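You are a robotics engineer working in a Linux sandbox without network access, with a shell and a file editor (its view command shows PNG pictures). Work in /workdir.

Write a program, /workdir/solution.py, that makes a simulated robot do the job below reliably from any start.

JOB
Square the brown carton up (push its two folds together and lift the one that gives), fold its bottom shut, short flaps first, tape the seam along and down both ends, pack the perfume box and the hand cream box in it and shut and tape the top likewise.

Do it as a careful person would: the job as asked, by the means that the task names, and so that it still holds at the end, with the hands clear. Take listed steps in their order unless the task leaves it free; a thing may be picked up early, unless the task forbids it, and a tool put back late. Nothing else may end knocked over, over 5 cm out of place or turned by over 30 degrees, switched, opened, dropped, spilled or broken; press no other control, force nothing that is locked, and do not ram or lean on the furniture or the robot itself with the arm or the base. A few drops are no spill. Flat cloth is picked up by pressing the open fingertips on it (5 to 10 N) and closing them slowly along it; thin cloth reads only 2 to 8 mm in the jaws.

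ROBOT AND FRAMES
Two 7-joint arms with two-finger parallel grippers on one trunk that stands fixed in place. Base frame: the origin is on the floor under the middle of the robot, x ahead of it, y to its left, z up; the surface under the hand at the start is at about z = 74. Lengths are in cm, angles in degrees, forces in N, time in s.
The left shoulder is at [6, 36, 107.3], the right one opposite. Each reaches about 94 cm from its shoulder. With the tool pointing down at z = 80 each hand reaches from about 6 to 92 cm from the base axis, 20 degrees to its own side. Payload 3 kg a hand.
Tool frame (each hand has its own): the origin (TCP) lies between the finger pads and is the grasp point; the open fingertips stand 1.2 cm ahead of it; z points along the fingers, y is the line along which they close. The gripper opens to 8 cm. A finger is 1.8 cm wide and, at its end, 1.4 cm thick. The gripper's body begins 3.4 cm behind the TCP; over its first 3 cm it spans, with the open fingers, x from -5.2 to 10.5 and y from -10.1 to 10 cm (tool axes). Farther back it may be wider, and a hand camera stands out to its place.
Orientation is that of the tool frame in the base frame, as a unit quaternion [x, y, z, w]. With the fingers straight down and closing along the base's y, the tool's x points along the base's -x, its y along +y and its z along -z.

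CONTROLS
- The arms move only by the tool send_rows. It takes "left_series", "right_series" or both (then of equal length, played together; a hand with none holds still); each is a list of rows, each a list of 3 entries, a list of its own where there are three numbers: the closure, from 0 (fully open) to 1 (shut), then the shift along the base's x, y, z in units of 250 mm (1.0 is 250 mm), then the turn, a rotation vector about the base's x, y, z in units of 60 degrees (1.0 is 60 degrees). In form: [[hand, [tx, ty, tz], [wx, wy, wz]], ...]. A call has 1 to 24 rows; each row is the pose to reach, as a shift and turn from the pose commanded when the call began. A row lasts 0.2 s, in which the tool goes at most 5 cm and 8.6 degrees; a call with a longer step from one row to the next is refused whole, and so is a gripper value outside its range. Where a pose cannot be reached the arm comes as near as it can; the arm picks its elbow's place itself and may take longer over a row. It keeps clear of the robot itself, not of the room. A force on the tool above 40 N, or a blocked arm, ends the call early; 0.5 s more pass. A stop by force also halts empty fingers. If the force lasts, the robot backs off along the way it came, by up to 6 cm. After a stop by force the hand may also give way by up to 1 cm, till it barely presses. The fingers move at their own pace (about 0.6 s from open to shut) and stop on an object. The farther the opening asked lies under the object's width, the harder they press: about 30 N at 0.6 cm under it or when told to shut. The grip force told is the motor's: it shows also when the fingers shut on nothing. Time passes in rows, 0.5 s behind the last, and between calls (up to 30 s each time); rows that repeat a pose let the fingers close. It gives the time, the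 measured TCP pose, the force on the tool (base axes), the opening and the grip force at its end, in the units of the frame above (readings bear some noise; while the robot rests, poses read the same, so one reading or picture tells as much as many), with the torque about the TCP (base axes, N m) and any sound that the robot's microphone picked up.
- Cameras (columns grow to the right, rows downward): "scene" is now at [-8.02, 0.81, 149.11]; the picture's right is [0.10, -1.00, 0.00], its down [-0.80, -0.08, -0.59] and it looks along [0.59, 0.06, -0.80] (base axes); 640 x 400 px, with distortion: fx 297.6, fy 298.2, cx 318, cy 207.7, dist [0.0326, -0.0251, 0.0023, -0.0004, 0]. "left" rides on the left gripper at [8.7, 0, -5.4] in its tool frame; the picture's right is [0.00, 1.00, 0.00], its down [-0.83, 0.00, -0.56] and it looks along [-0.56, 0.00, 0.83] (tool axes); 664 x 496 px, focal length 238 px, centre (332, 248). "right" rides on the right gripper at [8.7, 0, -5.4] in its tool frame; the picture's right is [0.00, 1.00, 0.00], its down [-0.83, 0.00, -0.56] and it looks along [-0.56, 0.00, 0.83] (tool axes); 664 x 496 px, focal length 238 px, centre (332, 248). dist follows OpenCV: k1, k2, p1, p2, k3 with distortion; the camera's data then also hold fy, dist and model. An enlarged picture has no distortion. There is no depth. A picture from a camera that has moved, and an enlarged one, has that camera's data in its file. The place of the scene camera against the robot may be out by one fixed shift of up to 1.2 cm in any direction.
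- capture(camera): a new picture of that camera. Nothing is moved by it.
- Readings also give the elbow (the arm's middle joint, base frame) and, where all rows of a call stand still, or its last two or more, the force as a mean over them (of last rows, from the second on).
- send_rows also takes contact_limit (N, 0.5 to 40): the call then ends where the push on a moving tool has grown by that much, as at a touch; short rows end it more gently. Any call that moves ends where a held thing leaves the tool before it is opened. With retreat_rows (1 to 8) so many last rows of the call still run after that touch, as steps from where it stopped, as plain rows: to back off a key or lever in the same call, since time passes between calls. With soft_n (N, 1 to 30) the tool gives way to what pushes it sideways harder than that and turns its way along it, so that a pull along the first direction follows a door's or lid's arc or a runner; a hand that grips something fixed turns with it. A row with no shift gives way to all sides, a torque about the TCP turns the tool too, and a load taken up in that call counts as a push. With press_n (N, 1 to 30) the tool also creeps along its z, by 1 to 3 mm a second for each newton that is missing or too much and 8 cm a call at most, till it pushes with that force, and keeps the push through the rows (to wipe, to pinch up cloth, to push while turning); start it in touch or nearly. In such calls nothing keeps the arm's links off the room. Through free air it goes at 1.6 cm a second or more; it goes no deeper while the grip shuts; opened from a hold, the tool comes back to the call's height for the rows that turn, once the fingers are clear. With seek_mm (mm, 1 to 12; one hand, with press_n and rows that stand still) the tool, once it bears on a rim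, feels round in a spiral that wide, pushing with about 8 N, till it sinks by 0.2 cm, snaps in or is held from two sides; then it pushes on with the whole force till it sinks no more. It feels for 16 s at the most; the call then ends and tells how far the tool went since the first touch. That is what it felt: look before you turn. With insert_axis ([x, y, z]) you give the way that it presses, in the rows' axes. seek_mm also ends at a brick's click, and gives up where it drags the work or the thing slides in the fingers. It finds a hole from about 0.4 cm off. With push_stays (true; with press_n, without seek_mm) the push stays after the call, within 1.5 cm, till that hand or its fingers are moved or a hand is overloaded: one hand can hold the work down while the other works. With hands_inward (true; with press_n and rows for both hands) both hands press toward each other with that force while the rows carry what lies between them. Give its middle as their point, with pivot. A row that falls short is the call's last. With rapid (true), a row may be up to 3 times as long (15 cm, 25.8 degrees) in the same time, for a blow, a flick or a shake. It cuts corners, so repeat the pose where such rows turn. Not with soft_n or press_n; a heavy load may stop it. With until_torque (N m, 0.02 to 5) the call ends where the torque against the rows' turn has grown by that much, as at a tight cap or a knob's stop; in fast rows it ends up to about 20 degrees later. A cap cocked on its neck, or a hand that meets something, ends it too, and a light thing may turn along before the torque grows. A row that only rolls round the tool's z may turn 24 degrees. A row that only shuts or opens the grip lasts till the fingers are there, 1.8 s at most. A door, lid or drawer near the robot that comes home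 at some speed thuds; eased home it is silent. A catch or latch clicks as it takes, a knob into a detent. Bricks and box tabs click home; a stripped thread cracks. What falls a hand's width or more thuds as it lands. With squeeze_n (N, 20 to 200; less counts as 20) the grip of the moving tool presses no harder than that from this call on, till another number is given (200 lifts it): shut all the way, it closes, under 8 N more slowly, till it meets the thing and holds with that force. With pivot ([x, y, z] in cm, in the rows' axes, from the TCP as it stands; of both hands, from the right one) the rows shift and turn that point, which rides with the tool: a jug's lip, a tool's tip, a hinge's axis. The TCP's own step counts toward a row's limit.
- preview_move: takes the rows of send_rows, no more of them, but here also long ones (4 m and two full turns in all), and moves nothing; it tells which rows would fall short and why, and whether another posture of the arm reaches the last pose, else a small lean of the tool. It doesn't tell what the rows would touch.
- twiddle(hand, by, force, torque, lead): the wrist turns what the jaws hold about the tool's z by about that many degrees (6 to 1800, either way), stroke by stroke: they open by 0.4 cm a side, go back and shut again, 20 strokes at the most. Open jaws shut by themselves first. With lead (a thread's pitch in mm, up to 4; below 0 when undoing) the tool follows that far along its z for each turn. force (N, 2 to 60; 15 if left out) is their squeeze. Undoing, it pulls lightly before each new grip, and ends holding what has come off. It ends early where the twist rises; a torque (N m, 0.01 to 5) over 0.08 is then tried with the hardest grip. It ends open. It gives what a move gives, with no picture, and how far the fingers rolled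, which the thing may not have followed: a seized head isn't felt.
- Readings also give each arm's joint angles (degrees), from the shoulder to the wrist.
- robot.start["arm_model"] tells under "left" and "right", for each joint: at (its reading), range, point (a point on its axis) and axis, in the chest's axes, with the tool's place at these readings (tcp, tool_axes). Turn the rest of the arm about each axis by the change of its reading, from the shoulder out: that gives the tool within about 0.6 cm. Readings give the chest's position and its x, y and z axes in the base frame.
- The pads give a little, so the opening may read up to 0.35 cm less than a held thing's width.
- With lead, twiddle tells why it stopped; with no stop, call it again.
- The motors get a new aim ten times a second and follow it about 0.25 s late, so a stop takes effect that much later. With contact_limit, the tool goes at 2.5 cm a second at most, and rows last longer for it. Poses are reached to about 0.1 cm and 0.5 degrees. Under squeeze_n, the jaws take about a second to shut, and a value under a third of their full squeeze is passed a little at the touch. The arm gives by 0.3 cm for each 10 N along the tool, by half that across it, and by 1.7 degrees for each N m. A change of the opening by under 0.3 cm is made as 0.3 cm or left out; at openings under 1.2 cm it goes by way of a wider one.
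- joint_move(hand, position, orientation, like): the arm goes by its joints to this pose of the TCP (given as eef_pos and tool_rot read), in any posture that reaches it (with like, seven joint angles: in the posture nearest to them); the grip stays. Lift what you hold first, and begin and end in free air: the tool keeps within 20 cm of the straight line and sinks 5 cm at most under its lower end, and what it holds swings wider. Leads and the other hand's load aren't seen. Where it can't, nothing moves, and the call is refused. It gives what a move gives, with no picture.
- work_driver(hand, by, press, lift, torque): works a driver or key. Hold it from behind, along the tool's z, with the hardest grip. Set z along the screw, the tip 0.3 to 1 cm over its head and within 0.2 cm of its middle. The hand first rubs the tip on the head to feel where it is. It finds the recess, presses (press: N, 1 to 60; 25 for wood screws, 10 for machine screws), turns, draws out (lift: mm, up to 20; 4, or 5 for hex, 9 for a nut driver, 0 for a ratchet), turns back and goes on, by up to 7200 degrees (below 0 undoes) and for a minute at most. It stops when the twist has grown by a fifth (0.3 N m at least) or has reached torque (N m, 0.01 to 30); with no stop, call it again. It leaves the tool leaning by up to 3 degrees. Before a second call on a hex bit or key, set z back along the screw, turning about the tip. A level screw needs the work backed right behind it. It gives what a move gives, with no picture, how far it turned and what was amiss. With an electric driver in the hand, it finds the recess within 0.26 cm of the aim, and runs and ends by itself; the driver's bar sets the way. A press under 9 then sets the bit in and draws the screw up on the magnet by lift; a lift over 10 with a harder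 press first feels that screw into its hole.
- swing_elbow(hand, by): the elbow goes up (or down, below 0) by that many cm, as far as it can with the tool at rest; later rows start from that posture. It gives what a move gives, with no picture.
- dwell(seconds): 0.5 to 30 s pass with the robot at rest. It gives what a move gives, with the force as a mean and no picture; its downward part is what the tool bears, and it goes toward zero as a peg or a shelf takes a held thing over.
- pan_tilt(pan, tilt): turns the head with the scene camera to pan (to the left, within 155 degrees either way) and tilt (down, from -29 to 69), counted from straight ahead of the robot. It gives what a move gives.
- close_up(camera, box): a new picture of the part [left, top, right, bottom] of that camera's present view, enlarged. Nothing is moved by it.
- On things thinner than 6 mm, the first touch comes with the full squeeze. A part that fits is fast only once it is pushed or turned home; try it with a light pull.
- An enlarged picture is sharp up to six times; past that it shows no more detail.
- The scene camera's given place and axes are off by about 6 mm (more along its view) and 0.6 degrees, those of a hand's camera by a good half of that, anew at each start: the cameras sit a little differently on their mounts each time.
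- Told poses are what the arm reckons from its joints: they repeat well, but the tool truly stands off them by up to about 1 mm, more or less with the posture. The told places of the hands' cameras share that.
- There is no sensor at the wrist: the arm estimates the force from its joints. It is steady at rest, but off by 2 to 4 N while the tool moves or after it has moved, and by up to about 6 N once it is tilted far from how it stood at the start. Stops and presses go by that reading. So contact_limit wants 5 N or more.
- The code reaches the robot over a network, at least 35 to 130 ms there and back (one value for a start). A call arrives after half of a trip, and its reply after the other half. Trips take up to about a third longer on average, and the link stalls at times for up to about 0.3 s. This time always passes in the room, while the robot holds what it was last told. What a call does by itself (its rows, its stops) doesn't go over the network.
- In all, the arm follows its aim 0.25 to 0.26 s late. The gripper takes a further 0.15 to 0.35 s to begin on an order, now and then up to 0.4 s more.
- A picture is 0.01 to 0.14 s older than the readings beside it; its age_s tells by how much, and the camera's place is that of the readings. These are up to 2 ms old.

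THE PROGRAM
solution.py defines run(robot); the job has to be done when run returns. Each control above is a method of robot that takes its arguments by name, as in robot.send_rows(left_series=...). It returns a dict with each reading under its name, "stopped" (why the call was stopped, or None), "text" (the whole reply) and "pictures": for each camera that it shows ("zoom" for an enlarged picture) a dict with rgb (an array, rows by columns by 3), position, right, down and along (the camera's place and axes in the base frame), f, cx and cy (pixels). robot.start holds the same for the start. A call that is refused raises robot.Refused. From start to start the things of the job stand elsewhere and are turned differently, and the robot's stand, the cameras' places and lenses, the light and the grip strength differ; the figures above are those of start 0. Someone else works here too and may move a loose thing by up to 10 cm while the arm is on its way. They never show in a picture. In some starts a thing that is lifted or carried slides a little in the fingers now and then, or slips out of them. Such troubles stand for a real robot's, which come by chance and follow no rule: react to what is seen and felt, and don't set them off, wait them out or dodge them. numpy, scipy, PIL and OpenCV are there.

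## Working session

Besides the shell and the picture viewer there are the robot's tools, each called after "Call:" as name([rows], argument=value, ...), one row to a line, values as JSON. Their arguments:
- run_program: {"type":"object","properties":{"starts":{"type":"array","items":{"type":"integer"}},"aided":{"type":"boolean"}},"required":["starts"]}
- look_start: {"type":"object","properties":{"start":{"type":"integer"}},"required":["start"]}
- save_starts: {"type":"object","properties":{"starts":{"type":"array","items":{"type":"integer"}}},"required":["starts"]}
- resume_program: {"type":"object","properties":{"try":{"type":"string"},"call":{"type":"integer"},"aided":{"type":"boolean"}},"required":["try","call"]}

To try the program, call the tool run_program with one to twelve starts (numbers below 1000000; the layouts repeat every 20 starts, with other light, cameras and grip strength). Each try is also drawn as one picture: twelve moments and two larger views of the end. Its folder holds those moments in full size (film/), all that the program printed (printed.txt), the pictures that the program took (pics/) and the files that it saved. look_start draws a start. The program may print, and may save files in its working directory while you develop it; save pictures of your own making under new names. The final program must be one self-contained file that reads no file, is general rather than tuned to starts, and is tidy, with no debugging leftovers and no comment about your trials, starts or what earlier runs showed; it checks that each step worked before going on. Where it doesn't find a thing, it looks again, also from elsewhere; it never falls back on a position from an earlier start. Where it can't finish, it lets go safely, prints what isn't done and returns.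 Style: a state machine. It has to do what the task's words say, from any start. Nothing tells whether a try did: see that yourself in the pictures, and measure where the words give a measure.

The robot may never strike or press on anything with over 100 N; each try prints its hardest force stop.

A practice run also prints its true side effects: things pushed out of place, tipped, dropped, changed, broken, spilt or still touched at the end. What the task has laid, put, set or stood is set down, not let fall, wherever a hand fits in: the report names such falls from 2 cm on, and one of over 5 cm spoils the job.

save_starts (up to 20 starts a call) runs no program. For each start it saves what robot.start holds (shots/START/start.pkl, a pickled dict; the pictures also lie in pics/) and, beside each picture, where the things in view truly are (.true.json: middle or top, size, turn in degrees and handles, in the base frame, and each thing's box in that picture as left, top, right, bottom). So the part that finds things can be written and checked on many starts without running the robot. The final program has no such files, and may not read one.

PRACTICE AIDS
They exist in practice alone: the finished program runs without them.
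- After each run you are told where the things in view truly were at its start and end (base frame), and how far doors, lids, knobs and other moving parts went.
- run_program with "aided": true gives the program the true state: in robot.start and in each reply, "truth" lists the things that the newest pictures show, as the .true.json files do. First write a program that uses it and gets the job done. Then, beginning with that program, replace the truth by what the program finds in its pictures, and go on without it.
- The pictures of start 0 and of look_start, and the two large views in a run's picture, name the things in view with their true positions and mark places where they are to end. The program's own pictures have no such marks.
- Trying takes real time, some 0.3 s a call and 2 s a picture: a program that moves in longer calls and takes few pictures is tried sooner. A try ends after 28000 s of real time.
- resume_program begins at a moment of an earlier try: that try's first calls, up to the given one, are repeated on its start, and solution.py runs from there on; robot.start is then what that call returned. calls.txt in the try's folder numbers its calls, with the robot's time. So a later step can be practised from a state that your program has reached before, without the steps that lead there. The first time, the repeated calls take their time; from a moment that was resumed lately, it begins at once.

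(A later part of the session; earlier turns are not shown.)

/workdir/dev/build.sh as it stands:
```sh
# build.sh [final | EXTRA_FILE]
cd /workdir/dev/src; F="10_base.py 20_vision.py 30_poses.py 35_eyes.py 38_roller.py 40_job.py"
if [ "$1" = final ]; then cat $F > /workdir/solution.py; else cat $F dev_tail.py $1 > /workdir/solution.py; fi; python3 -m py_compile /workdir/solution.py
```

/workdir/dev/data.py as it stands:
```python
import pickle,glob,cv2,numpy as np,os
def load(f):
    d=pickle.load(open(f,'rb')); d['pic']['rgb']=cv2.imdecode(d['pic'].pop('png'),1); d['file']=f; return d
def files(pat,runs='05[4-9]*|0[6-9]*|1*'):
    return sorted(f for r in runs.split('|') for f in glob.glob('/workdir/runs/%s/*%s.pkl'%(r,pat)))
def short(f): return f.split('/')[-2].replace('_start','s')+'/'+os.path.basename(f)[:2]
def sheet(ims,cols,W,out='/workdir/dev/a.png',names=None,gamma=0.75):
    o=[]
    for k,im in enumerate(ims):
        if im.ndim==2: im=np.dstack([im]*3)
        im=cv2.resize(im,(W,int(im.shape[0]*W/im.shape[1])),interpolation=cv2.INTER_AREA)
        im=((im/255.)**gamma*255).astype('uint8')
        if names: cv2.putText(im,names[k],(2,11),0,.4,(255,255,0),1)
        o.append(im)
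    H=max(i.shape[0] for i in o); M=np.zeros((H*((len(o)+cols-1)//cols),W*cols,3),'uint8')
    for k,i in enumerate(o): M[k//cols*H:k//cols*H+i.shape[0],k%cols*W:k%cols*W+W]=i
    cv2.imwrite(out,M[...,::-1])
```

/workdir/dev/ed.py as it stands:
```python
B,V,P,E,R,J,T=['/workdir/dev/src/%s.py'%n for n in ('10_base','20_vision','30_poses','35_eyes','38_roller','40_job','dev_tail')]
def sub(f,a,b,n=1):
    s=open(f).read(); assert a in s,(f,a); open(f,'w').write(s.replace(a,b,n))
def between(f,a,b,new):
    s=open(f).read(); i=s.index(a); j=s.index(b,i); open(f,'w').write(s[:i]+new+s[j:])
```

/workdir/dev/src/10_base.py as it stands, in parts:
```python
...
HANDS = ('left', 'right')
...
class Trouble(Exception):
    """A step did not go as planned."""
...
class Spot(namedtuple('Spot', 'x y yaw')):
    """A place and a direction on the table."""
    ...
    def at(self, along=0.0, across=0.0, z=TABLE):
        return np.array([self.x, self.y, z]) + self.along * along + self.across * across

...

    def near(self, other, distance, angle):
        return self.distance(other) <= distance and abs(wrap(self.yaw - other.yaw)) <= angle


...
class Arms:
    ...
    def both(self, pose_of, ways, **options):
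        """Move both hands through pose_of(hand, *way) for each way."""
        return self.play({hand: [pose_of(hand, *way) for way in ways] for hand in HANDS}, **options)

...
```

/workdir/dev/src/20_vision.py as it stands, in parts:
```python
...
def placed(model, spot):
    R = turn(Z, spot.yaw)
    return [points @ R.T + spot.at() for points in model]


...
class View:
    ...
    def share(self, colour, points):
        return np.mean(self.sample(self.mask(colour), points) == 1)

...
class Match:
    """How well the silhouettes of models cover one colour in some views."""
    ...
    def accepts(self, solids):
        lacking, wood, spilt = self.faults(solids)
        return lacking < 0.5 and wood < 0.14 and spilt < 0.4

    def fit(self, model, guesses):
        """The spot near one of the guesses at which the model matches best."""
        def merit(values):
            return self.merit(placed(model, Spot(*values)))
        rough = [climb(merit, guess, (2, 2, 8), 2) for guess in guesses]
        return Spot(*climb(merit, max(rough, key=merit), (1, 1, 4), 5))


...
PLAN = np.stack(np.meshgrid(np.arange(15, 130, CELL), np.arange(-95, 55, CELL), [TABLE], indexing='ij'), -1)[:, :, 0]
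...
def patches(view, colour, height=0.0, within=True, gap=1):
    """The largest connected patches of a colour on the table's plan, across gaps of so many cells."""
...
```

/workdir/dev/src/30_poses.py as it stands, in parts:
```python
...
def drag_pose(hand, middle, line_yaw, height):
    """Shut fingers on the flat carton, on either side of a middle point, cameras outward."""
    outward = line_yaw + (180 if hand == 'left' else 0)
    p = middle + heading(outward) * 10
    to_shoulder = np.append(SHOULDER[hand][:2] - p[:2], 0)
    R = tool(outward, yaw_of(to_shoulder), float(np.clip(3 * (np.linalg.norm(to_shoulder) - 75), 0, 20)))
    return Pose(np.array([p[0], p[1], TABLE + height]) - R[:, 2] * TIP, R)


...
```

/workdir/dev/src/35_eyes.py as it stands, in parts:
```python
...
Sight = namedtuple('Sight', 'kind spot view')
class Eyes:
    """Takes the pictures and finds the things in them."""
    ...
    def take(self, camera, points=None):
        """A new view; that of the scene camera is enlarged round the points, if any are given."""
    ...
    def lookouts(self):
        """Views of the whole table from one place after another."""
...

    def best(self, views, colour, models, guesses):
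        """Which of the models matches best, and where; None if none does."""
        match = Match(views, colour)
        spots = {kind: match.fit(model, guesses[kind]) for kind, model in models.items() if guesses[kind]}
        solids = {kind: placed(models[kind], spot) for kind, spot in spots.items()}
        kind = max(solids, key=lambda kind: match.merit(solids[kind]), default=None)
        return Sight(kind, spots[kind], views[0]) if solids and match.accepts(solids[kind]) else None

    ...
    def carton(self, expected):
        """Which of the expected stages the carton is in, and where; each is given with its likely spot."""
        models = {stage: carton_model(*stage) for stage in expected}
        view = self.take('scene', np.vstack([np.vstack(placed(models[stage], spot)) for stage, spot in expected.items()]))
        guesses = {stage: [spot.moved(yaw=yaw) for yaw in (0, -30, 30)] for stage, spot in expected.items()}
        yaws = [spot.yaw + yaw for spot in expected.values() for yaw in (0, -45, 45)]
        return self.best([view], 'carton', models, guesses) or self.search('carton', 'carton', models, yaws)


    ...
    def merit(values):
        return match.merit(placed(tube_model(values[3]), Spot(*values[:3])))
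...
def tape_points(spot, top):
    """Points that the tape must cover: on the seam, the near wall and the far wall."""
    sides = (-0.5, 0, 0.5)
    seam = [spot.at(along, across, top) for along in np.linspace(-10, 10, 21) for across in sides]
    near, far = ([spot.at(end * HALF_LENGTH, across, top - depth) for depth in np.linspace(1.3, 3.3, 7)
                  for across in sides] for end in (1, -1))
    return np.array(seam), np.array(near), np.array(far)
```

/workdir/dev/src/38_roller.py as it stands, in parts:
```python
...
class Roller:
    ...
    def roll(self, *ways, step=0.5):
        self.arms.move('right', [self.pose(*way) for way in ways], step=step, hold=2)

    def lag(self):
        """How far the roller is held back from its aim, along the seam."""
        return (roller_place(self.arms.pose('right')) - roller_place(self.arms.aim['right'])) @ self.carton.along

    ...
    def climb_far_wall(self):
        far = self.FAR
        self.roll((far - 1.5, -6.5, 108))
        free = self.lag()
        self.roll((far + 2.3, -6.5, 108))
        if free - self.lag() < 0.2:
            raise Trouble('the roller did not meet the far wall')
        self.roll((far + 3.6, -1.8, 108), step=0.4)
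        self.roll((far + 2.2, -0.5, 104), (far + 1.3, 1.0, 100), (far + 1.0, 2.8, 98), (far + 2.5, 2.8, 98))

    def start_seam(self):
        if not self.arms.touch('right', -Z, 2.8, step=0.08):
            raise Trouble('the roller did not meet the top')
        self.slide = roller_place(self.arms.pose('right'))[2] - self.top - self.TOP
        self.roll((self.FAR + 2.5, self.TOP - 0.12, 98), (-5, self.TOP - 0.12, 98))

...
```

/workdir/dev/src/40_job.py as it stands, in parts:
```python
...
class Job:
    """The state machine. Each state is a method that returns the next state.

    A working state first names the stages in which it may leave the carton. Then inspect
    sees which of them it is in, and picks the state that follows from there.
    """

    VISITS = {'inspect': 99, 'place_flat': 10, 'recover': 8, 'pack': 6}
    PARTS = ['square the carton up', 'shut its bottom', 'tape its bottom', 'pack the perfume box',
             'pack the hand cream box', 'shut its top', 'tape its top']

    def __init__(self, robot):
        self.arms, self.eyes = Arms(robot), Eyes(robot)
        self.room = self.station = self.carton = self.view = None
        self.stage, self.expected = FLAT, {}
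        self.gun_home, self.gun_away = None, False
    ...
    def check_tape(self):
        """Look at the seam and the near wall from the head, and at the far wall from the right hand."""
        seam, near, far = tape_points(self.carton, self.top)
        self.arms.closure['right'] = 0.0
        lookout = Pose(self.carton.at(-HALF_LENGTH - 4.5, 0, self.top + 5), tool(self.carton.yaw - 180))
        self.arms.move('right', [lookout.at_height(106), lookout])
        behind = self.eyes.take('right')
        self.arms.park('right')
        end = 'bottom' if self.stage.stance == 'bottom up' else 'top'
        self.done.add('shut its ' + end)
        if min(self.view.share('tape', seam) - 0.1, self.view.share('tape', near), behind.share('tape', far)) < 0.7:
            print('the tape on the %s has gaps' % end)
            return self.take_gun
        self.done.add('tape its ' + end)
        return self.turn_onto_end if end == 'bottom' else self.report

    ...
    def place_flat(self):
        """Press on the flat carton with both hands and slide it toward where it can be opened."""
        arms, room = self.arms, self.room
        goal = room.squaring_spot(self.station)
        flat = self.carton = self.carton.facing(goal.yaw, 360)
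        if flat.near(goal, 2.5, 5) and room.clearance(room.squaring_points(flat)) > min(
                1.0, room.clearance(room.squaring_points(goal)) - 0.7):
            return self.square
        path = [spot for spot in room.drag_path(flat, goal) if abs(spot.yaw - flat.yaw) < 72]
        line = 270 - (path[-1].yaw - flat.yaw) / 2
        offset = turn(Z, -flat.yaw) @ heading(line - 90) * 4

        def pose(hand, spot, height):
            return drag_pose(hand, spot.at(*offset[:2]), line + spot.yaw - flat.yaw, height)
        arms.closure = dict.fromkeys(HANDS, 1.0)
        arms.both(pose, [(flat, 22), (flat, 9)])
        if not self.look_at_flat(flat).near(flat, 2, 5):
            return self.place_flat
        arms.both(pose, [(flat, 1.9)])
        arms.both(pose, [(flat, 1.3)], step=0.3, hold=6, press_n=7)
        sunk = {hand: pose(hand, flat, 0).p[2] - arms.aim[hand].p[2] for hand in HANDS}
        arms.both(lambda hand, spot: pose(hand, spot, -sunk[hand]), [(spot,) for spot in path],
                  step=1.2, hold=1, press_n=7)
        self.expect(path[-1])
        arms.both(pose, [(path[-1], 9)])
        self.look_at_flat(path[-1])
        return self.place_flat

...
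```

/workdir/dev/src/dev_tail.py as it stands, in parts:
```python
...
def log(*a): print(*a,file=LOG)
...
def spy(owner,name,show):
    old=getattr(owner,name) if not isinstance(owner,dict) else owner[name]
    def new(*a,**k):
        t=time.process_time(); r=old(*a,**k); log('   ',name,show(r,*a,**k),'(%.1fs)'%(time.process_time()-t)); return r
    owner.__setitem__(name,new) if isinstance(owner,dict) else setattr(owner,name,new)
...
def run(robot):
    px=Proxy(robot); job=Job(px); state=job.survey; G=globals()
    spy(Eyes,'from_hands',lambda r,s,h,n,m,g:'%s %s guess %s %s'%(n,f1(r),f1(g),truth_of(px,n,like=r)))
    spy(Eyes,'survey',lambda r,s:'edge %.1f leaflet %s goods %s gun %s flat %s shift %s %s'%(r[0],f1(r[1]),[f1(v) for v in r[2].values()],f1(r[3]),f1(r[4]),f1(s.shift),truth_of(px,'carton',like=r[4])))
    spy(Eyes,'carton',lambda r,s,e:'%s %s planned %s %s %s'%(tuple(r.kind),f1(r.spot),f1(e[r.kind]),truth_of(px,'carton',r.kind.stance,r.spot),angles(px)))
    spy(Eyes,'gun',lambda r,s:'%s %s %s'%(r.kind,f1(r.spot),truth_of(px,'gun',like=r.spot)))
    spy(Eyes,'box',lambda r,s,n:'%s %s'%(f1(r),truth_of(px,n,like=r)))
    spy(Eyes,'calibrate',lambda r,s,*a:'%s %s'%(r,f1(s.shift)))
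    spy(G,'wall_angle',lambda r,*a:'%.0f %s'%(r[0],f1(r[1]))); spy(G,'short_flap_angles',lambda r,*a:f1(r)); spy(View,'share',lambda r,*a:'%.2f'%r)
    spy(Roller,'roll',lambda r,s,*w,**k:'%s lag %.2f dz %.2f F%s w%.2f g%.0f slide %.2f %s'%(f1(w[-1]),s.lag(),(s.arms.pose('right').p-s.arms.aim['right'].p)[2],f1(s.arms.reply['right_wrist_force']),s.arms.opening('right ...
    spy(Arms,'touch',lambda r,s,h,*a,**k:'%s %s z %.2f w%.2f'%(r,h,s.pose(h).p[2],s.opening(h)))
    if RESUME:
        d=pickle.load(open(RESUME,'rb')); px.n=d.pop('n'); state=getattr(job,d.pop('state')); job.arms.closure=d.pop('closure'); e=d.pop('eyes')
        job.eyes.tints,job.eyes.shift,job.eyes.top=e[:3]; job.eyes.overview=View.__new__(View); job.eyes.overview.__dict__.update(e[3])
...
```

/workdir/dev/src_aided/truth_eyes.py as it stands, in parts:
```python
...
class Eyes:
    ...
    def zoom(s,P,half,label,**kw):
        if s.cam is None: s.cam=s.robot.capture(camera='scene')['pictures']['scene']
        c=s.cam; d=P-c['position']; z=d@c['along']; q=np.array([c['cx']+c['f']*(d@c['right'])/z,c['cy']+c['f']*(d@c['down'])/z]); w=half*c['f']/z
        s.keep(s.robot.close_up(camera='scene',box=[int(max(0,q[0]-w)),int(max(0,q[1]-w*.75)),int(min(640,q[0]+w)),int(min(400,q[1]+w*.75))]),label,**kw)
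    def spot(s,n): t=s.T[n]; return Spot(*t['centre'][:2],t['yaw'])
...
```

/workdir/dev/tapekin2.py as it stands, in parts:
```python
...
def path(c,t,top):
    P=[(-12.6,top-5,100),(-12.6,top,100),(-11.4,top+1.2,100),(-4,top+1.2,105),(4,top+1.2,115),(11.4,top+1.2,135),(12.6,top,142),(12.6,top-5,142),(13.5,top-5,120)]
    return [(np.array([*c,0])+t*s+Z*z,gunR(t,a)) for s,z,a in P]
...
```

View /workdir/dev/a.png

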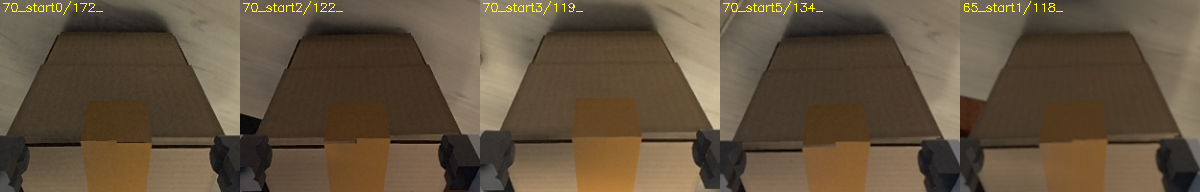

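```bash
cd /workdir; grep -v "^left\|^right\|^time\|^    roll" runs/070_start5/log.txt | sed -n '/return_gun/,$p' | cut -c1-200 | head -48; python3 - <<'EOF'
import sys; sys.path.insert(0,'/workdir/dev')
from data import *
fs=[f for f in sorted(glob.glob('/workdir/runs/070_start5/*zoom.pkl')) if int(os.path.basename(f)[:3])>108]
print([os.path.basename(f) for f in fs])
fs=[f for f in fs if 'inspect' in f][-1:]+[f for f in fs if 'fetch' in f][:1]+[f for f in fs if 'fetch' in f][-1:]
sheet([load(f)['pic']['rgb'] for f in fs],3,430,names=[os.path.basename(f) for f in fs])
EOF
```

```text
STATE #106 t=259 return_gun elbows 35 -38
   #108 send_rows [] stopped in row 13 (right hand): the held thing left the tool; the commanded pose is now the measured one
   TROUBLE l [49.0 12.4 99.4] e[0.0 0.0 0.0] F[1.1 0.2 0.9] w8.01 g0 J[-1,-5,29,136,3,49,26] | r [46.1 -50.5 89.0] e[0.0 0.0 0.0] F[0.0 -0.9 -0.6] w0.00 g20 J[-18,13,-9,130,22,68,20]
STATE #108 t=267 recover elbows 32 -47
STATE #112 t=273 fetch_gun elbows 35 -42
    gun 1 [42.6 -51.6 317.2] err(al 0.60 ac -0.10 yaw 0.2) (2.2s)
    from_hands gun [42.4 -51.7 318.5] guess [42.6 -51.6 317.2] err(al 0.58 ac -0.29 yaw 1.5) (0.2s)
    touch True right z 76.91 w2.20 (0.0s)
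STATE #126 t=303 fetch_gun elbows 35 -42
    gun 1 [50.2 -50.0 343.0] err(al 0.51 ac 0.00 yaw 0.0) (2.0s)
STATE #127 t=303 inspect elbows 0 0
    carton ('bottom up', 92, 90) [53.0 -9.9 204.0] planned [52.9 -10.0 205.0] err(al -0.24 ac -0.18 yaw -0.8) Kbf=90 Kw=88 fbf=90 lbf=93 lw=92 rbf=94 rw=92 (0.3s)
STATE #131 t=308 check_tape elbows 35 -35
    share 1.00 (0.0s)
    share 1.00 (0.0s)
    share 1.00 (0.0s)
STATE #136 t=323 turn_onto_end elbows 35 -35
STATE #142 t=338 inspect elbows 33 -38
    carton ('bottom up', 92, 90) [52.6 -10.8 181.0] planned [53.0 -9.9 205.0] err(al 0.43 ac 0.54 yaw -0.9) Kbf=90 Kw=88 fbf=90 rw=92 (0.3s)
STATE #146 t=347 check_tape elbows 35 -39
    share 0.24 (0.0s)
    share 0.00 (0.0s)
    share 1.00 (0.0s)
STATE #151 t=359 take_gun elbows 35 -35
    gun 1 [50.2 -50.1 343.0] err(al 0.53 ac 0.00 yaw 0.0) (2.2s)
    from_hands gun [50.3 -50.4 -16.0] guess [50.2 -50.1 -17.0] err(al 0.67 ac -0.29 yaw 1.0) (0.1s)
STATE #157 t=373 tape elbows 35 -48
   #158 send_rows [] stopped in row 3 (right hand): the held thing left the tool; the commanded pose is now the measured one
   TROUBLE l [42.0 25.9 110.0] e[0.0 0.0 0.0] F[0.7 0.9 -1.5] w2.97 g0 J[3,-33,11,146,6,67,10] | r [46.2 -50.8 107.4] e[0.0 0.0 0.0] F[0.5 -1.3 -4.3] w0.00 g26 J[-31,11,-14,119,52,116,35]
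STATE #158 t=374 recover elbows 35 -45
STATE #162 t=380 fetch_gun elbows 35 -47
   TROUBLE l [42.0 26.0 110.0] e[0.0 -0.1 -0.0] F[-0.4 0.5 -1.1] w2.97 g0 J[3,-33,11,146,6,67,10] | r [42.0 -44.0 110.0] e[0.0 0.0 0.0] F[0.1 -0.8 -0.8] w0.00 g25 J[-8,-33,-4,146,-2,67,-11]
STATE #171 t=395 recover elbows 35 -35
STATE #175 t=402 fetch_gun elbows 35 -35
    gun 1 [26.8 -16.2 98.0] err(al 33.93 ac 25.87 yaw 63.0) (7.9s)
   TROUBLE l [41.9 26.0 110.1] e[0.0 0.0 0.0] F[-0.3 -1.3 -2.5] w2.97 g0 J[4,-33,11,146,6,67,10] | r [28.9 -19.7 85.9] e[-0.0 0.0 0.0] F[1.1 1.1 1.0] w6.36 g0 J[-12,-29,65,173,55,32,-99]
STATE #180 t=414 recover elbows 35 -26
STATE #184 t=421 fetch_gun elbows 35 -35
STATE #184 t=421 give_up elbows 0 0
STATE #188 t=425 report elbows 35 -35
['113_fetch_gun_zoom.pkl', '127_fetch_gun_zoom.pkl', '131_inspect_zoom.pkl', '146_inspect_zoom.pkl', '152_take_gun_zoom.pkl', '163_fetch_gun_zoom.pkl', '167_fetch_gun_zoom.pkl', '170_fetch_gun_zoom.pkl', '176_fetch_gun_zoom.pkl']
```

View /workdir/dev/a.png

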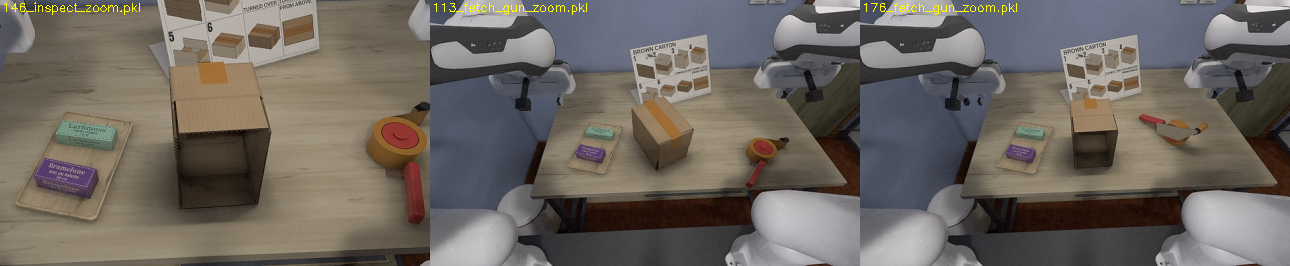

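```bash
cd /workdir
python3 - <<'EOF'
exec(open('/workdir/dev/ed.py').read())
sub(P,"(np.linalg.norm(to_shoulder) - 75), 0, 20)","(np.linalg.norm(to_shoulder) - 75), 10, 20)")
sub(J,"arms.both(pose, [(flat, 1.9)])","arms.both(pose, [(flat, 1.9)], step=1)")
between(R,"        far = self.FAR\n","    def start_seam","""        \"\"\"The gun stays upright here: leaning in, its frame would meet the top edge before the roller met the wall.\"\"\"
        far = self.FAR
        self.roll((far - 1, -6.5, 94))
        free = self.lag()
        self.roll((far + 0.6, -6.5, 86), (far + 1.7, -6.5, 86))
        if free - self.lag() < 0.2:
            raise Trouble('the roller did not meet the far wall')
        self.roll((far + 3.5, -1.8, 86), step=0.4)
        self.roll((far + 2.2, -0.5, 90), (far + 1.3, 1.0, 94), (far + 1.0, 2.8, 98), (far + 2.5, 2.8, 98))

""")
sub(E,"np.linspace(1.3, 3.3, 7)","np.linspace(1.3, 5.3, 11)")
between(E,"    def best(","    def near(",'''    def best(self, views, colour, models, guesses, witnesses=()):
        """Which of the models matches best, and where; None if none does. Witnesses only help to choose."""
        match, jury = Match(views, colour), Match([*views, *witnesses], colour)
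        spots = {kind: match.fit(model, guesses[kind]) for kind, model in models.items() if guesses[kind]}
        solids = {kind: placed(models[kind], spot) for kind, spot in spots.items() if self.on_table(spot)}
        kind = max(solids, key=lambda kind: jury.merit(solids[kind]), default=None)
        return Sight(kind, spots[kind], views[0]) if solids and match.accepts(solids[kind]) else None

    def on_table(self, spot):
        return np.any(self.top & (np.linalg.norm(PLAN - spot.at(), axis=-1) < 1))

    def search(self, name, colour, models, yaws, witnesses=()):
        """Find a thing anywhere on the table, in any of its models and near any of the yaws."""
        for view in self.lookouts():
            guesses = {kind: [Spot(*PLAN[patch].mean(0)[:2], yaw) for yaw in yaws
                              for patch in patches(view, colour, np.vstack(model)[:, 2].mean(), self.top)]
                       for kind, model in models.items()}
            sight = self.best([view], colour, models, guesses, witnesses)
            if sight:
                return sight
        raise Trouble('the %s is nowhere to be seen' % name)

''')
sub(E,"""        return self.best([view], 'carton', models, guesses) or self.search('carton', 'carton', models, yaws)""",
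"""        witnesses = [self.take(hand) for hand in HANDS if len({stage.stance for stage in expected}) > 1]
        return (self.best([view], 'carton', models, guesses, witnesses)
                or self.search('carton', 'carton', models, yaws, witnesses))""")
between(J,"        if min(self.view.share('tape', seam)","        return self.turn_onto_end if","""        if min(self.view.share('tape', seam), self.view.share('tape', near), behind.share('tape', far)) > 0.8:
            self.done.add('tape its ' + end)
        elif self.visits['check_tape', self.stage.stance] < 3:
            print('the tape on the %s has gaps' % end)
            return self.take_gun
""")
sub(J,"'recover': 8, 'pack': 6}","'recover': 10, 'pack': 6, 'take_gun': 7, 'tape': 7, 'fetch_gun': 12}")
sub(T,"    spy(Eyes,'gun',","""    old_best=Eyes.best
    def best(s,views,colour,models,guesses,witnesses=()):
        r=old_best(s,views,colour,models,guesses,witnesses)
        if witnesses:
            m=Match(views,colour); sp={k:m.fit(models[k],guesses[k]) for k in models if guesses[k]}
            log('    jury',{str(k[0] if isinstance(k,tuple) else k):[int(Match([v],colour).merit(placed(models[k],sp[k]))/100) for v in [*views,*witnesses]] for k in sp})
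        return r
    Eyes.best=best
    spy(Eyes,'gun',""")
EOF
bash dev/build.sh
```

```text
(no output)
```

Call:
run_program(starts=[4,7,8,9,10,11], aided=true)

```text
start 4: the program ran to its end; ended at 669 s after 290 calls; force stops 0; side effects: none; picture: runs/074_start4/film.png
truly, at the start (base frame, cm): brown carton middle [58.4, -10.5, 74.2], turned 43.0 degrees; perfume box middle [55.7, 18.7, 76.4], turned -45.0 degrees; brown carton inside top [61.3, -13.6, 81.8], turned 43.0 degrees; hand cream box middle [63.8, 27.5, 76.2], turned -40.0 degrees; brown carton left bottom flap middle [61.4, -18.9, 74.8], turned to 0.0 degrees (shut 90.0, open 0.0); brown carton left wall middle [55.8, -12.9, 74.8], turned to 2.0 degrees (shut 90.0, open 0.0); brown carton front bottom flap middle [64.3, -16.8, 74.2], turned to 0.0 degrees (shut 90.0, open 0.0); wooden tray middle [59.8, 23.1, 74.6], turned 47.0 degrees; red tape gun middle [60.7, -45.3, 76.9], turned -4.0 degrees; brown carton left top flap middle [50.2, -6.8, 74.8], turned to 0.0 degrees (shut 90.0, open 0.0); brown carton front top flap middle [52.5, -4.2, 74.2], turned to 0.0 degrees (shut 90.0, open 0.0); brown carton back top flap middle [63.5, 6.0, 75.1], turned to 0.0 degrees (shut 90.0, open 0.0); brown carton back bottom flap middle [75.3, -6.7, 75.1], turned to 0.0 degrees (shut 90.0, open 0.0); brown carton back wall middle [69.4, -0.3, 75.1], turned to 178.0 degrees (shut 90.0, open 0.0)
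truly, at the end (base frame, cm): brown carton middle [49.6, -6.3, 79.0], turned 26.0 degrees; perfume box middle [52.8, -12.9, 76.3], turned 116.0 degrees; hand cream box middle [52.9, -13.1, 79.9], turned 116.0 degrees; brown carton left top flap middle [46.4, -16.4, 83.2], turned to 93.9 degrees (shut 90.0, open 0.0); wooden tray middle [59.8, 23.1, 74.6], turned 47.0 degrees; red tape gun middle [61.7, -45.3, 76.9], turned -4.0 degrees; brown carton back top flap middle [54.7, -16.6, 83.8], turned to 90.5 degrees (shut 90.0, open 0.0); brown carton left wall middle [43.0, -18.1, 79.0], turned to 89.7 degrees (shut 90.0, open 0.0); brown carton back wall middle [56.4, -20.0, 79.0], turned to 90.3 degrees (shut 90.0, open 0.0); brown carton front top flap middle [51.3, -9.7, 83.8], turned to 90.5 degrees (shut 90.0, open 0.0)
truly, parts that move: brown carton left bottom flap turns from 90 (shut) to 0 (open) degrees: 0 at the start, 0 to 155.2 on the way, 90.1 at the end; brown carton left wall turns from 90 (shut) to 0 (open) degrees: 2 at the start, 2 to 134.1 on the way, 89.7 at the end; brown carton front bottom flap turns from 90 (shut) to 0 (open) degrees: 0 at the start, -0.1 to 90.5 on the way, 90.1 at the end; brown carton left top flap turns from 90 (shut) to 0 (open) degrees: 0 at the start, 0 to 156.5 on the way, 93.9 at the end; brown carton front top flap turns from 90 (shut) to 0 (open) degrees: 0 at the start, -93.8 to 90.5 on the way, 90.5 at the end; brown carton back top flap turns from 90 (shut) to 0 (open) degrees: 0 at the start, -94.3 to 90.5 on the way, 90.5 at the end; brown carton back bottom flap turns from 90 (shut) to 0 (open) degrees: 0 at the start, 0 to 90.5 on the way, 90.1 at the end; brown carton back wall turns from 90 (shut) to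 0 (open) degrees: 178 at the start, 45.9 to 178 on the way, 90.3 at the end
The carton is packed and taped.

start 7: the program ran to its end; ended at 629 s after 268 calls; force stops 0; side effects: none; picture: runs/074_start7/film.png
truly, at the start (base frame, cm): brown carton middle [63.8, 1.6, 74.2], turned -88.0 degrees; perfume box middle [56.4, 26.4, 76.4], turned -55.0 degrees; brown carton inside top [59.6, 1.4, 81.8], turned -88.0 degrees; hand cream box middle [65.9, 33.7, 76.2], turned -50.0 degrees; wooden tray middle [61.2, 30.0, 74.6], turned 38.0 degrees; brown carton back bottom flap middle [55.8, -13.7, 75.1], turned to 0.0 degrees (shut 90.0, open 0.0); brown carton front bottom flap middle [55.2, 1.2, 74.2], turned to 0.0 degrees (shut 90.0, open 0.0); brown carton left bottom flap middle [55.4, 4.8, 74.8], turned to 0.0 degrees (shut 90.0, open 0.0); brown carton back wall middle [64.4, -13.4, 75.1], turned to 178.0 degrees (shut 90.0, open 0.0); brown carton left wall middle [63.7, 5.1, 74.8], turned to 2.0 degrees (shut 90.0, open 0.0); brown carton back top flap middle [73.1, -13.0, 75.1], turned to 0.0 degrees (shut 90.0, open 0.0); brown carton left top flap middle [71.9, 5.5, 74.8], turned to 0.0 degrees (shut 90.0, open 0.0); brown carton front top flap middle [72.4, 2.0, 74.2], turned to 0.0 degrees (shut 90.0, open 0.0)
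truly, at the end (base frame, cm): brown carton middle [49.2, -4.3, 79.0], turned 25.0 degrees; perfume box middle [52.1, -11.1, 76.3], turned 115.0 degrees; hand cream box middle [52.1, -10.9, 79.9], turned 116.0 degrees; brown carton left top flap middle [45.8, -14.5, 83.2], turned to 93.3 degrees (shut 90.0, open 0.0); wooden tray middle [61.2, 30.0, 74.6], turned 38.0 degrees; brown carton back top flap middle [53.9, -14.8, 83.8], turned to 90.5 degrees (shut 90.0, open 0.0); red tape gun middle [63.8, -41.1, 76.9], turned 0.0 degrees; brown carton left wall middle [42.3, -16.1, 79.0], turned to 90.8 degrees (shut 90.0, open 0.0); brown carton back wall middle [55.6, -18.3, 79.0], turned to 89.2 degrees (shut 90.0, open 0.0); brown carton front top flap middle [50.8, -7.7, 83.8], turned to 90.4 degrees (shut 90.0, open 0.0)
truly, parts that move: brown carton back bottom flap turns from 90 (shut) to 0 (open) degrees: 0 at the start, 0 to 90.5 on the way, 90.1 at the end; brown carton front bottom flap turns from 90 (shut) to 0 (open) degrees: 0 at the start, 0 to 90.5 on the way, 90.1 at the end; brown carton left bottom flap turns from 90 (shut) to 0 (open) degrees: 0 at the start, 0 to 156 on the way, 90.6 at the end; brown carton back wall turns from 90 (shut) to 0 (open) degrees: 178 at the start, 45.1 to 178 on the way, 89.2 at the end; brown carton left wall turns from 90 (shut) to 0 (open) degrees: 2 at the start, 2 to 134.9 on the way, 90.8 at the end; brown carton back top flap turns from 90 (shut) to 0 (open) degrees: 0 at the start, -93.7 to 90.5 on the way, 90.5 at the end; brown carton left top flap turns from 90 (shut) to 0 (open) degrees: 0 at the start, 0 to 155.6 on the way, 93.3 at the end; brown carton front top flap turns from 90 (shut) to 0 (open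) degrees: 0 at the start, -93.8 to 90.4 on the way, 90.4 at the end
The carton is packed and taped.

start 8: the program ran to its end; ended at 685 s after 290 calls; force stops 0; side effects: none; picture: runs/074_start8/film.png
truly, at the start (base frame, cm): brown carton middle [52.7, -3.2, 74.2], turned -118.0 degrees; perfume box middle [60.3, 23.0, 76.4], turned 21.0 degrees; brown carton inside top [49.0, -1.2, 81.8], turned -118.0 degrees; hand cream box middle [55.5, 34.0, 76.2], turned 26.0 degrees; wooden tray middle [57.9, 28.5, 74.6], turned 113.0 degrees; brown carton back top flap middle [53.4, -20.5, 75.1], turned to 0.0 degrees (shut 90.0, open 0.0); brown carton front top flap middle [60.3, -7.2, 74.2], turned to 0.0 degrees (shut 90.0, open 0.0); brown carton left top flap middle [61.6, -3.9, 74.8], turned to 0.0 degrees (shut 90.0, open 0.0); brown carton back wall middle [45.8, -16.5, 75.1], turned to 178.0 degrees (shut 90.0, open 0.0); brown carton left wall middle [54.3, -0.1, 74.8], turned to 2.0 degrees (shut 90.0, open 0.0); brown carton left bottom flap middle [47.0, 3.7, 74.8], turned to 0.0 degrees (shut 90.0, open 0.0); brown carton back bottom flap middle [38.1, -12.5, 75.1], turned to 0.0 degrees (shut 90.0, open 0.0); brown carton front bottom flap middle [45.0, 0.8, 74.2], turned to 0.0 degrees (shut 90.0, open 0.0); carton leaflet middle [91.6, -15.6, 87.3], turned -90.0 degrees
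truly, at the end (base frame, cm): brown carton middle [50.0, -3.4, 79.0], turned 25.0 degrees; perfume box middle [52.9, -10.0, 76.3], turned -65.0 degrees; hand cream box middle [52.7, -9.8, 79.9], turned -65.0 degrees; red tape gun middle [50.9, -46.7, 76.9], turned -1.0 degrees; wooden tray middle [57.9, 28.5, 74.6], turned 113.0 degrees; brown carton left top flap middle [46.6, -13.4, 83.1], turned to 94.2 degrees (shut 90.0, open 0.0); brown carton back top flap middle [55.0, -13.9, 83.8], turned to 90.5 degrees (shut 90.0, open 0.0); brown carton left wall middle [43.1, -15.1, 79.0], turned to 89.4 degrees (shut 90.0, open 0.0); brown carton front top flap middle [51.6, -6.9, 83.8], turned to 90.5 degrees (shut 90.0, open 0.0); brown carton back wall middle [56.6, -17.3, 79.0], turned to 90.6 degrees (shut 90.0, open 0.0)
truly, parts that move: brown carton back top flap turns from 90 (shut) to 0 (open) degrees: 0 at the start, -94.6 to 90.5 on the way, 90.5 at the end; brown carton front top flap turns from 90 (shut) to 0 (open) degrees: 0 at the start, -93.9 to 90.5 on the way, 90.5 at the end; brown carton left top flap turns from 90 (shut) to 0 (open) degrees: 0 at the start, 0 to 156.9 on the way, 94.2 at the end; brown carton back wall turns from 90 (shut) to 0 (open) degrees: 178 at the start, 46.9 to 178 on the way, 90.6 at the end; brown carton left wall turns from 90 (shut) to 0 (open) degrees: 2 at the start, 2 to 133.1 on the way, 89.4 at the end; brown carton left bottom flap turns from 90 (shut) to 0 (open) degrees: 0 at the start, 0 to 154.4 on the way, 89.8 at the end; brown carton back bottom flap turns from 90 (shut) to 0 (open) degrees: 0 at the start, 0 to 90.6 on the way, 90.1 at the end; brown carton front bottom flap turns from 90 (shut) to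 0 (open) degrees: 0 at the start, 0 to 90.5 on the way, 90.1 at the end
pack: stopped in row 3 (left hand): the held thing left the tool; the commanded pose is now the measured one
The carton is packed and taped.

start 9: the program ran to its end; ended at 482 s after 211 calls; force stops 9, the hardest at 242 N; side effects: none; picture: runs/074_start9/film.png
truly, at the start (base frame, cm): brown carton middle [50.8, -7.4, 74.2], turned -25.0 degrees; perfume box middle [58.0, 21.4, 76.4], turned 85.0 degrees; brown carton inside top [49.0, -11.3, 81.8], turned -25.0 degrees; hand cream box middle [46.0, 22.0, 76.2], turned 90.0 degrees; wooden tray middle [52.0, 21.7, 74.6], turned 177.0 degrees; brown carton back bottom flap middle [60.8, -21.6, 75.1], turned to 0.0 degrees (shut 90.0, open 0.0); brown carton back wall middle [64.4, -13.7, 75.1], turned to 178.0 degrees (shut 90.0, open 0.0); brown carton front bottom flap middle [47.1, -15.3, 74.2], turned to 0.0 degrees (shut 90.0, open 0.0); brown carton left bottom flap middle [44.1, -13.5, 74.8], turned to 0.0 degrees (shut 90.0, open 0.0); red tape gun middle [54.2, -50.5, 76.9], turned -11.0 degrees; brown carton left top flap middle [51.0, 1.5, 74.8], turned to 0.0 degrees (shut 90.0, open 0.0); brown carton back top flap middle [68.0, -5.9, 75.1], turned to 0.0 degrees (shut 90.0, open 0.0); brown carton front top flap middle [54.4, 0.4, 74.2], turned to 0.0 degrees (shut 90.0, open 0.0); brown carton left wall middle [47.6, -6.0, 74.8], turned to 2.0 degrees (shut 90.0, open 0.0)
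truly, at the end (base frame, cm): brown carton middle [50.0, -6.1, 86.4], turned -156.0 degrees; perfume box middle [58.0, 21.4, 76.4], turned 85.0 degrees; brown carton inside top [53.2, -13.0, 90.6], turned -156.0 degrees; hand cream box middle [46.0, 22.0, 76.2], turned 90.0 degrees; brown carton right bottom flap middle [46.4, -16.1, 90.5], turned to 94.1 degrees (shut 90.0, open 0.0); brown carton right wall middle [43.0, -17.7, 86.4], turned to 89.6 degrees (shut 90.0, open 0.0); brown carton back bottom flap middle [54.7, -16.6, 91.2], turned to 90.5 degrees (shut 90.0, open 0.0); brown carton back wall middle [56.3, -20.1, 86.4], turned to 90.4 degrees (shut 90.0, open 0.0); wooden tray middle [52.0, 21.7, 74.6], turned 177.0 degrees; red tape gun middle [58.7, -32.5, 76.9], turned -160.0 degrees; brown carton front bottom flap middle [51.6, -9.5, 91.2], turned to 90.5 degrees (shut 90.0, open 0.0); brown carton right top flap middle [42.9, -17.7, 78.2], turned to 0.0 degrees (shut 90.0, open 0.0); brown carton back top flap middle [56.3, -20.1, 77.8], turned to -0.4 degrees (shut 90.0, open 0.0); brown carton left bottom flap middle [59.8, -10.0, 90.6], turned to 94.0 degrees (shut 90.0, open 0.0)
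truly, parts that move: brown carton back bottom flap turns from 90 (shut) to 0 (open) degrees: 0 at the start, 0 to 90.6 on the way, 90.5 at the end; brown carton back wall turns from 90 (shut) to 0 (open) degrees: 178 at the start, 47.1 to 178 on the way, 90.4 at the end; brown carton front bottom flap turns from 90 (shut) to 0 (open) degrees: 0 at the start, 0 to 90.6 on the way, 90.5 at the end; brown carton left bottom flap turns from 90 (shut) to 0 (open) degrees: 0 at the start, 0 to 156.8 on the way, 94 at the end; brown carton left top flap turns from 90 (shut) to 0 (open) degrees: 0 at the start, 0 to 0 on the way, 0 at the end; brown carton back top flap turns from 90 (shut) to 0 (open) degrees: 0 at the start, -0.4 to 1.8 on the way, -0.4 at the end; brown carton front top flap turns from 90 (shut) to 0 (open) degrees: 0 at the start, -0.5 to 1.7 on the way, 1.7 at the end; brown carton left wall turns from 90 (shut) to 0 (open) degrees: 2 at the start, 2 to 132.9 on the way, 89.6 at the end
tape: stopped in row 8 (right hand): the held thing left the tool; the commanded pose is now the measured one
return_gun: stopped in row 11 (right hand): the held thing left the tool; the commanded pose is now the measured one
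fetch_gun: stopped in row 20 (right hand): the force on the tool passed its limit at 151 N (the readings are from after the stop); the commanded pose is now the measured one
fetch_gun: stopped in row 20 (right hand): the force on the tool passed its limit at 158 N (the readings are from after the stop); the commanded pose is now the measured one
fetch_gun: stopped in row 20 (right hand): the force on the tool passed its limit at 206 N (the readings are from after the stop); the commanded pose is now the measured one
fetch_gun: stopped in row 20 (right hand): the force on the tool passed its limit at 192 N (the readings are from after the stop); the commanded pose is now the measured one
fetch_gun: stopped in row 20 (right hand): the force on the tool passed its limit at 144 N (the readings are from after the stop); the commanded pose is now the measured one
fetch_gun: stopped in row 20 (right hand): the force on the tool passed its limit at 242 N (the readings are from after the stop); the commanded pose is now the measured one
fetch_gun: stopped in row 20 (right hand): the force on the tool passed its limit at 159 N (the readings are from after the stop); the commanded pose is now the measured one
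fetch_gun: stopped in row 20 (right hand): the force on the tool passed its limit at 104 N (the readings are from after the stop); the commanded pose is now the measured one
fetch_gun: stopped in row 20 (right hand): the force on the tool passed its limit at 214 N (the readings are from after the stop); the commanded pose is now the measured one
Not done: shut its bottom, tape its bottom, pack the perfume box, pack the hand cream box, shut its top, tape its top, put the tape gun back

start 10: the program ran to its end; ended at 347 s after 170 calls; force stops 0; side effects: parcel gun is still touched; picture: runs/074_start10/film.png
truly, at the start (base frame, cm): brown carton middle [57.4, -11.1, 74.2], turned -77.0 degrees; perfume box middle [54.9, 22.0, 76.4], turned -129.0 degrees; brown carton inside top [53.3, -12.1, 81.8], turned -77.0 degrees; hand cream box middle [64.5, 14.9, 76.2], turned -124.0 degrees; brown carton back wall middle [60.9, -25.7, 75.1], turned to 178.0 degrees (shut 90.0, open 0.0); wooden tray middle [59.7, 18.4, 74.6], turned -37.0 degrees; brown carton back top flap middle [69.3, -23.7, 75.1], turned to 0.0 degrees (shut 90.0, open 0.0); brown carton back bottom flap middle [52.5, -27.7, 75.1], turned to 0.0 degrees (shut 90.0, open 0.0); brown carton left wall middle [56.6, -7.7, 74.8], turned to 2.0 degrees (shut 90.0, open 0.0); brown carton front top flap middle [65.8, -9.2, 74.2], turned to 0.0 degrees (shut 90.0, open 0.0); brown carton front bottom flap middle [49.0, -13.1, 74.2], turned to 0.0 degrees (shut 90.0, open 0.0); brown carton left top flap middle [64.6, -5.8, 74.8], turned to 0.0 degrees (shut 90.0, open 0.0); brown carton left bottom flap middle [48.6, -9.6, 74.8], turned to 0.0 degrees (shut 90.0, open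 0.0); red tape gun middle [59.5, -46.2, 76.9], turned -12.0 degrees
truly, at the end (base frame, cm): brown carton middle [44.2, 12.2, 86.4], turned 166.0 degrees; perfume box middle [54.9, 22.0, 76.4], turned -129.0 degrees; brown carton inside top [42.3, 4.8, 90.6], turned 166.0 degrees; hand cream box middle [64.5, 14.9, 76.2], turned -124.0 degrees; red tape gun middle [47.6, -17.4, 109.4], turned -44.0 degrees; brown carton back bottom flap middle [41.4, 1.0, 91.2], turned to 90.3 degrees (shut 90.0, open 0.0); brown carton left bottom flap middle [49.4, 2.9, 90.6], turned to 92.7 degrees (shut 90.0, open 0.0); brown carton back wall middle [40.4, -2.7, 86.4], turned to 89.8 degrees (shut 90.0, open 0.0); brown carton front bottom flap middle [43.2, 8.5, 91.2], turned to 90.5 degrees (shut 90.0, open 0.0); brown carton left wall middle [53.1, 2.0, 86.4], turned to 90.2 degrees (shut 90.0, open 0.0); brown carton right bottom flap middle [35.2, 6.6, 90.6], turned to 93.3 degrees (shut 90.0, open 0.0); brown carton back top flap middle [40.4, -2.7, 77.8], turned to -0.0 degrees (shut 90.0, open 0.0); brown carton right wall middle [31.5, 7.6, 86.4], turned to 90.2 degrees (shut 90.0, open 0.0); brown carton left top flap middle [53.1, 2.0, 78.2], turned to 0.6 degrees (shut 90.0, open 0.0); brown carton right top flap middle [31.5, 7.6, 78.2], turned to -0.0 degrees (shut 90.0, open 0.0)
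truly, parts that move: brown carton back wall turns from 90 (shut) to 0 (open) degrees: 178 at the start, 45 to 178 on the way, 89.8 at the end; brown carton back top flap turns from 90 (shut) to 0 (open) degrees: 0 at the start, 0 to 1.1 on the way, -0 at the end; brown carton back bottom flap turns from 90 (shut) to 0 (open) degrees: 0 at the start, 0 to 90.4 on the way, 90.3 at the end; brown carton left wall turns from 90 (shut) to 0 (open) degrees: 2 at the start, 2 to 135 on the way, 90.2 at the end; brown carton front top flap turns from 90 (shut) to 0 (open) degrees: 0 at the start, 0 to 1.7 on the way, 1.7 at the end; brown carton front bottom flap turns from 90 (shut) to 0 (open) degrees: 0 at the start, 0 to 90.5 on the way, 90.5 at the end; brown carton left top flap turns from 90 (shut) to 0 (open) degrees: 0 at the start, 0 to 0.6 on the way, 0.6 at the end; brown carton left bottom flap turns from 90 (shut) to 0 (open) degrees: 0 at the start, 0 to 155.7 on the way, 92.7 at the end
take_gun: stopped in row 7 (right hand): the held thing left the tool; the commanded pose is now the measured one
tape: stopped in row 4 (right hand): the held thing left the tool; the commanded pose is now the measured one
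fetch_gun: the fingers missed the handle of the tape gun
tape: stopped in row 1 (left hand): the arm was blocked (arm near the other arm); the commanded pose is now the measured one
recover: the right hand did not reach its pose
recover: the right hand did not reach its pose
recover: the right hand did not reach its pose
recover: the right hand did not reach its pose
recover: the right hand did not reach its pose
recover: the right hand did not reach its pose
recover: the right hand did not reach its pose
could not draw back: the right hand did not reach its pose
Not done: shut its bottom, tape its bottom, pack the perfume box, pack the hand cream box, shut its top, tape its top, put the tape gun back

start 11: the program ran to its end; ended at 651 s after 272 calls; force stops 0; side effects: none; picture: runs/074_start11/film.png
truly, at the start (base frame, cm): brown carton middle [64.0, -9.4, 74.2], turned -70.0 degrees; perfume box middle [64.1, 25.5, 76.4], turned 136.0 degrees; brown carton inside top [60.1, -10.9, 81.8], turned -70.0 degrees; hand cream box middle [56.2, 16.5, 76.2], turned 141.0 degrees; brown carton front bottom flap middle [55.9, -12.4, 74.2], turned to 0.0 degrees (shut 90.0, open 0.0); brown carton left bottom flap middle [55.1, -9.0, 74.8], turned to 0.0 degrees (shut 90.0, open 0.0); brown carton back bottom flap middle [61.2, -26.4, 75.1], turned to 0.0 degrees (shut 90.0, open 0.0); brown carton left wall middle [62.8, -6.1, 74.8], turned to 2.0 degrees (shut 90.0, open 0.0); brown carton back wall middle [69.3, -23.4, 75.1], turned to 178.0 degrees (shut 90.0, open 0.0); wooden tray middle [60.2, 21.0, 74.6], turned -131.0 degrees; brown carton left top flap middle [70.5, -3.2, 74.8], turned to 0.0 degrees (shut 90.0, open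 0.0); brown carton front top flap middle [72.1, -6.4, 74.2], turned to 0.0 degrees (shut 90.0, open 0.0); brown carton back top flap middle [77.4, -20.4, 75.1], turned to 0.0 degrees (shut 90.0, open 0.0); red tape gun middle [60.3, -48.2, 76.9], turned -23.0 degrees
truly, at the end (base frame, cm): brown carton middle [50.1, -6.0, 79.0], turned 26.0 degrees; perfume box middle [53.4, -13.2, 76.3], turned -64.0 degrees; hand cream box middle [53.3, -13.1, 79.9], turned -64.0 degrees; brown carton left top flap middle [46.8, -16.3, 83.1], turned to 95.5 degrees (shut 90.0, open 0.0); red tape gun middle [61.1, -48.1, 76.9], turned -23.0 degrees; brown carton back top flap middle [55.0, -16.5, 83.8], turned to 90.5 degrees (shut 90.0, open 0.0); wooden tray middle [60.2, 21.0, 74.6], turned -131.0 degrees; brown carton left wall middle [43.4, -17.9, 79.0], turned to 90.9 degrees (shut 90.0, open 0.0); brown carton back wall middle [56.7, -19.9, 79.0], turned to 89.1 degrees (shut 90.0, open 0.0); brown carton front top flap middle [51.8, -9.4, 83.8], turned to 90.4 degrees (shut 90.0, open 0.0)
truly, parts that move: brown carton front bottom flap turns from 90 (shut) to 0 (open) degrees: 0 at the start, 0 to 90.6 on the way, 90.2 at the end; brown carton left bottom flap turns from 90 (shut) to 0 (open) degrees: 0 at the start, 0 to 154 on the way, 89.9 at the end; brown carton back bottom flap turns from 90 (shut) to 0 (open) degrees: 0 at the start, 0 to 90.5 on the way, 90.1 at the end; brown carton left wall turns from 90 (shut) to 0 (open) degrees: 2 at the start, 2 to 135 on the way, 90.9 at the end; brown carton back wall turns from 90 (shut) to 0 (open) degrees: 178 at the start, 45 to 178 on the way, 89.1 at the end; brown carton left top flap turns from 90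 (shut) to 0 (open) degrees: 0 at the start, 0 to 159.1 on the way, 95.5 at the end; brown carton front top flap turns from 90 (shut) to 0 (open) degrees: 0 at the start, -94.2 to 90.5 on the way, 90.4 at the end; brown carton back top flap turns from 90 (shut) to 0 (open) degrees: 0 at the start, -94.4 to 90.6 on the way, 90.5 at the end
The carton is packed and taped.
```

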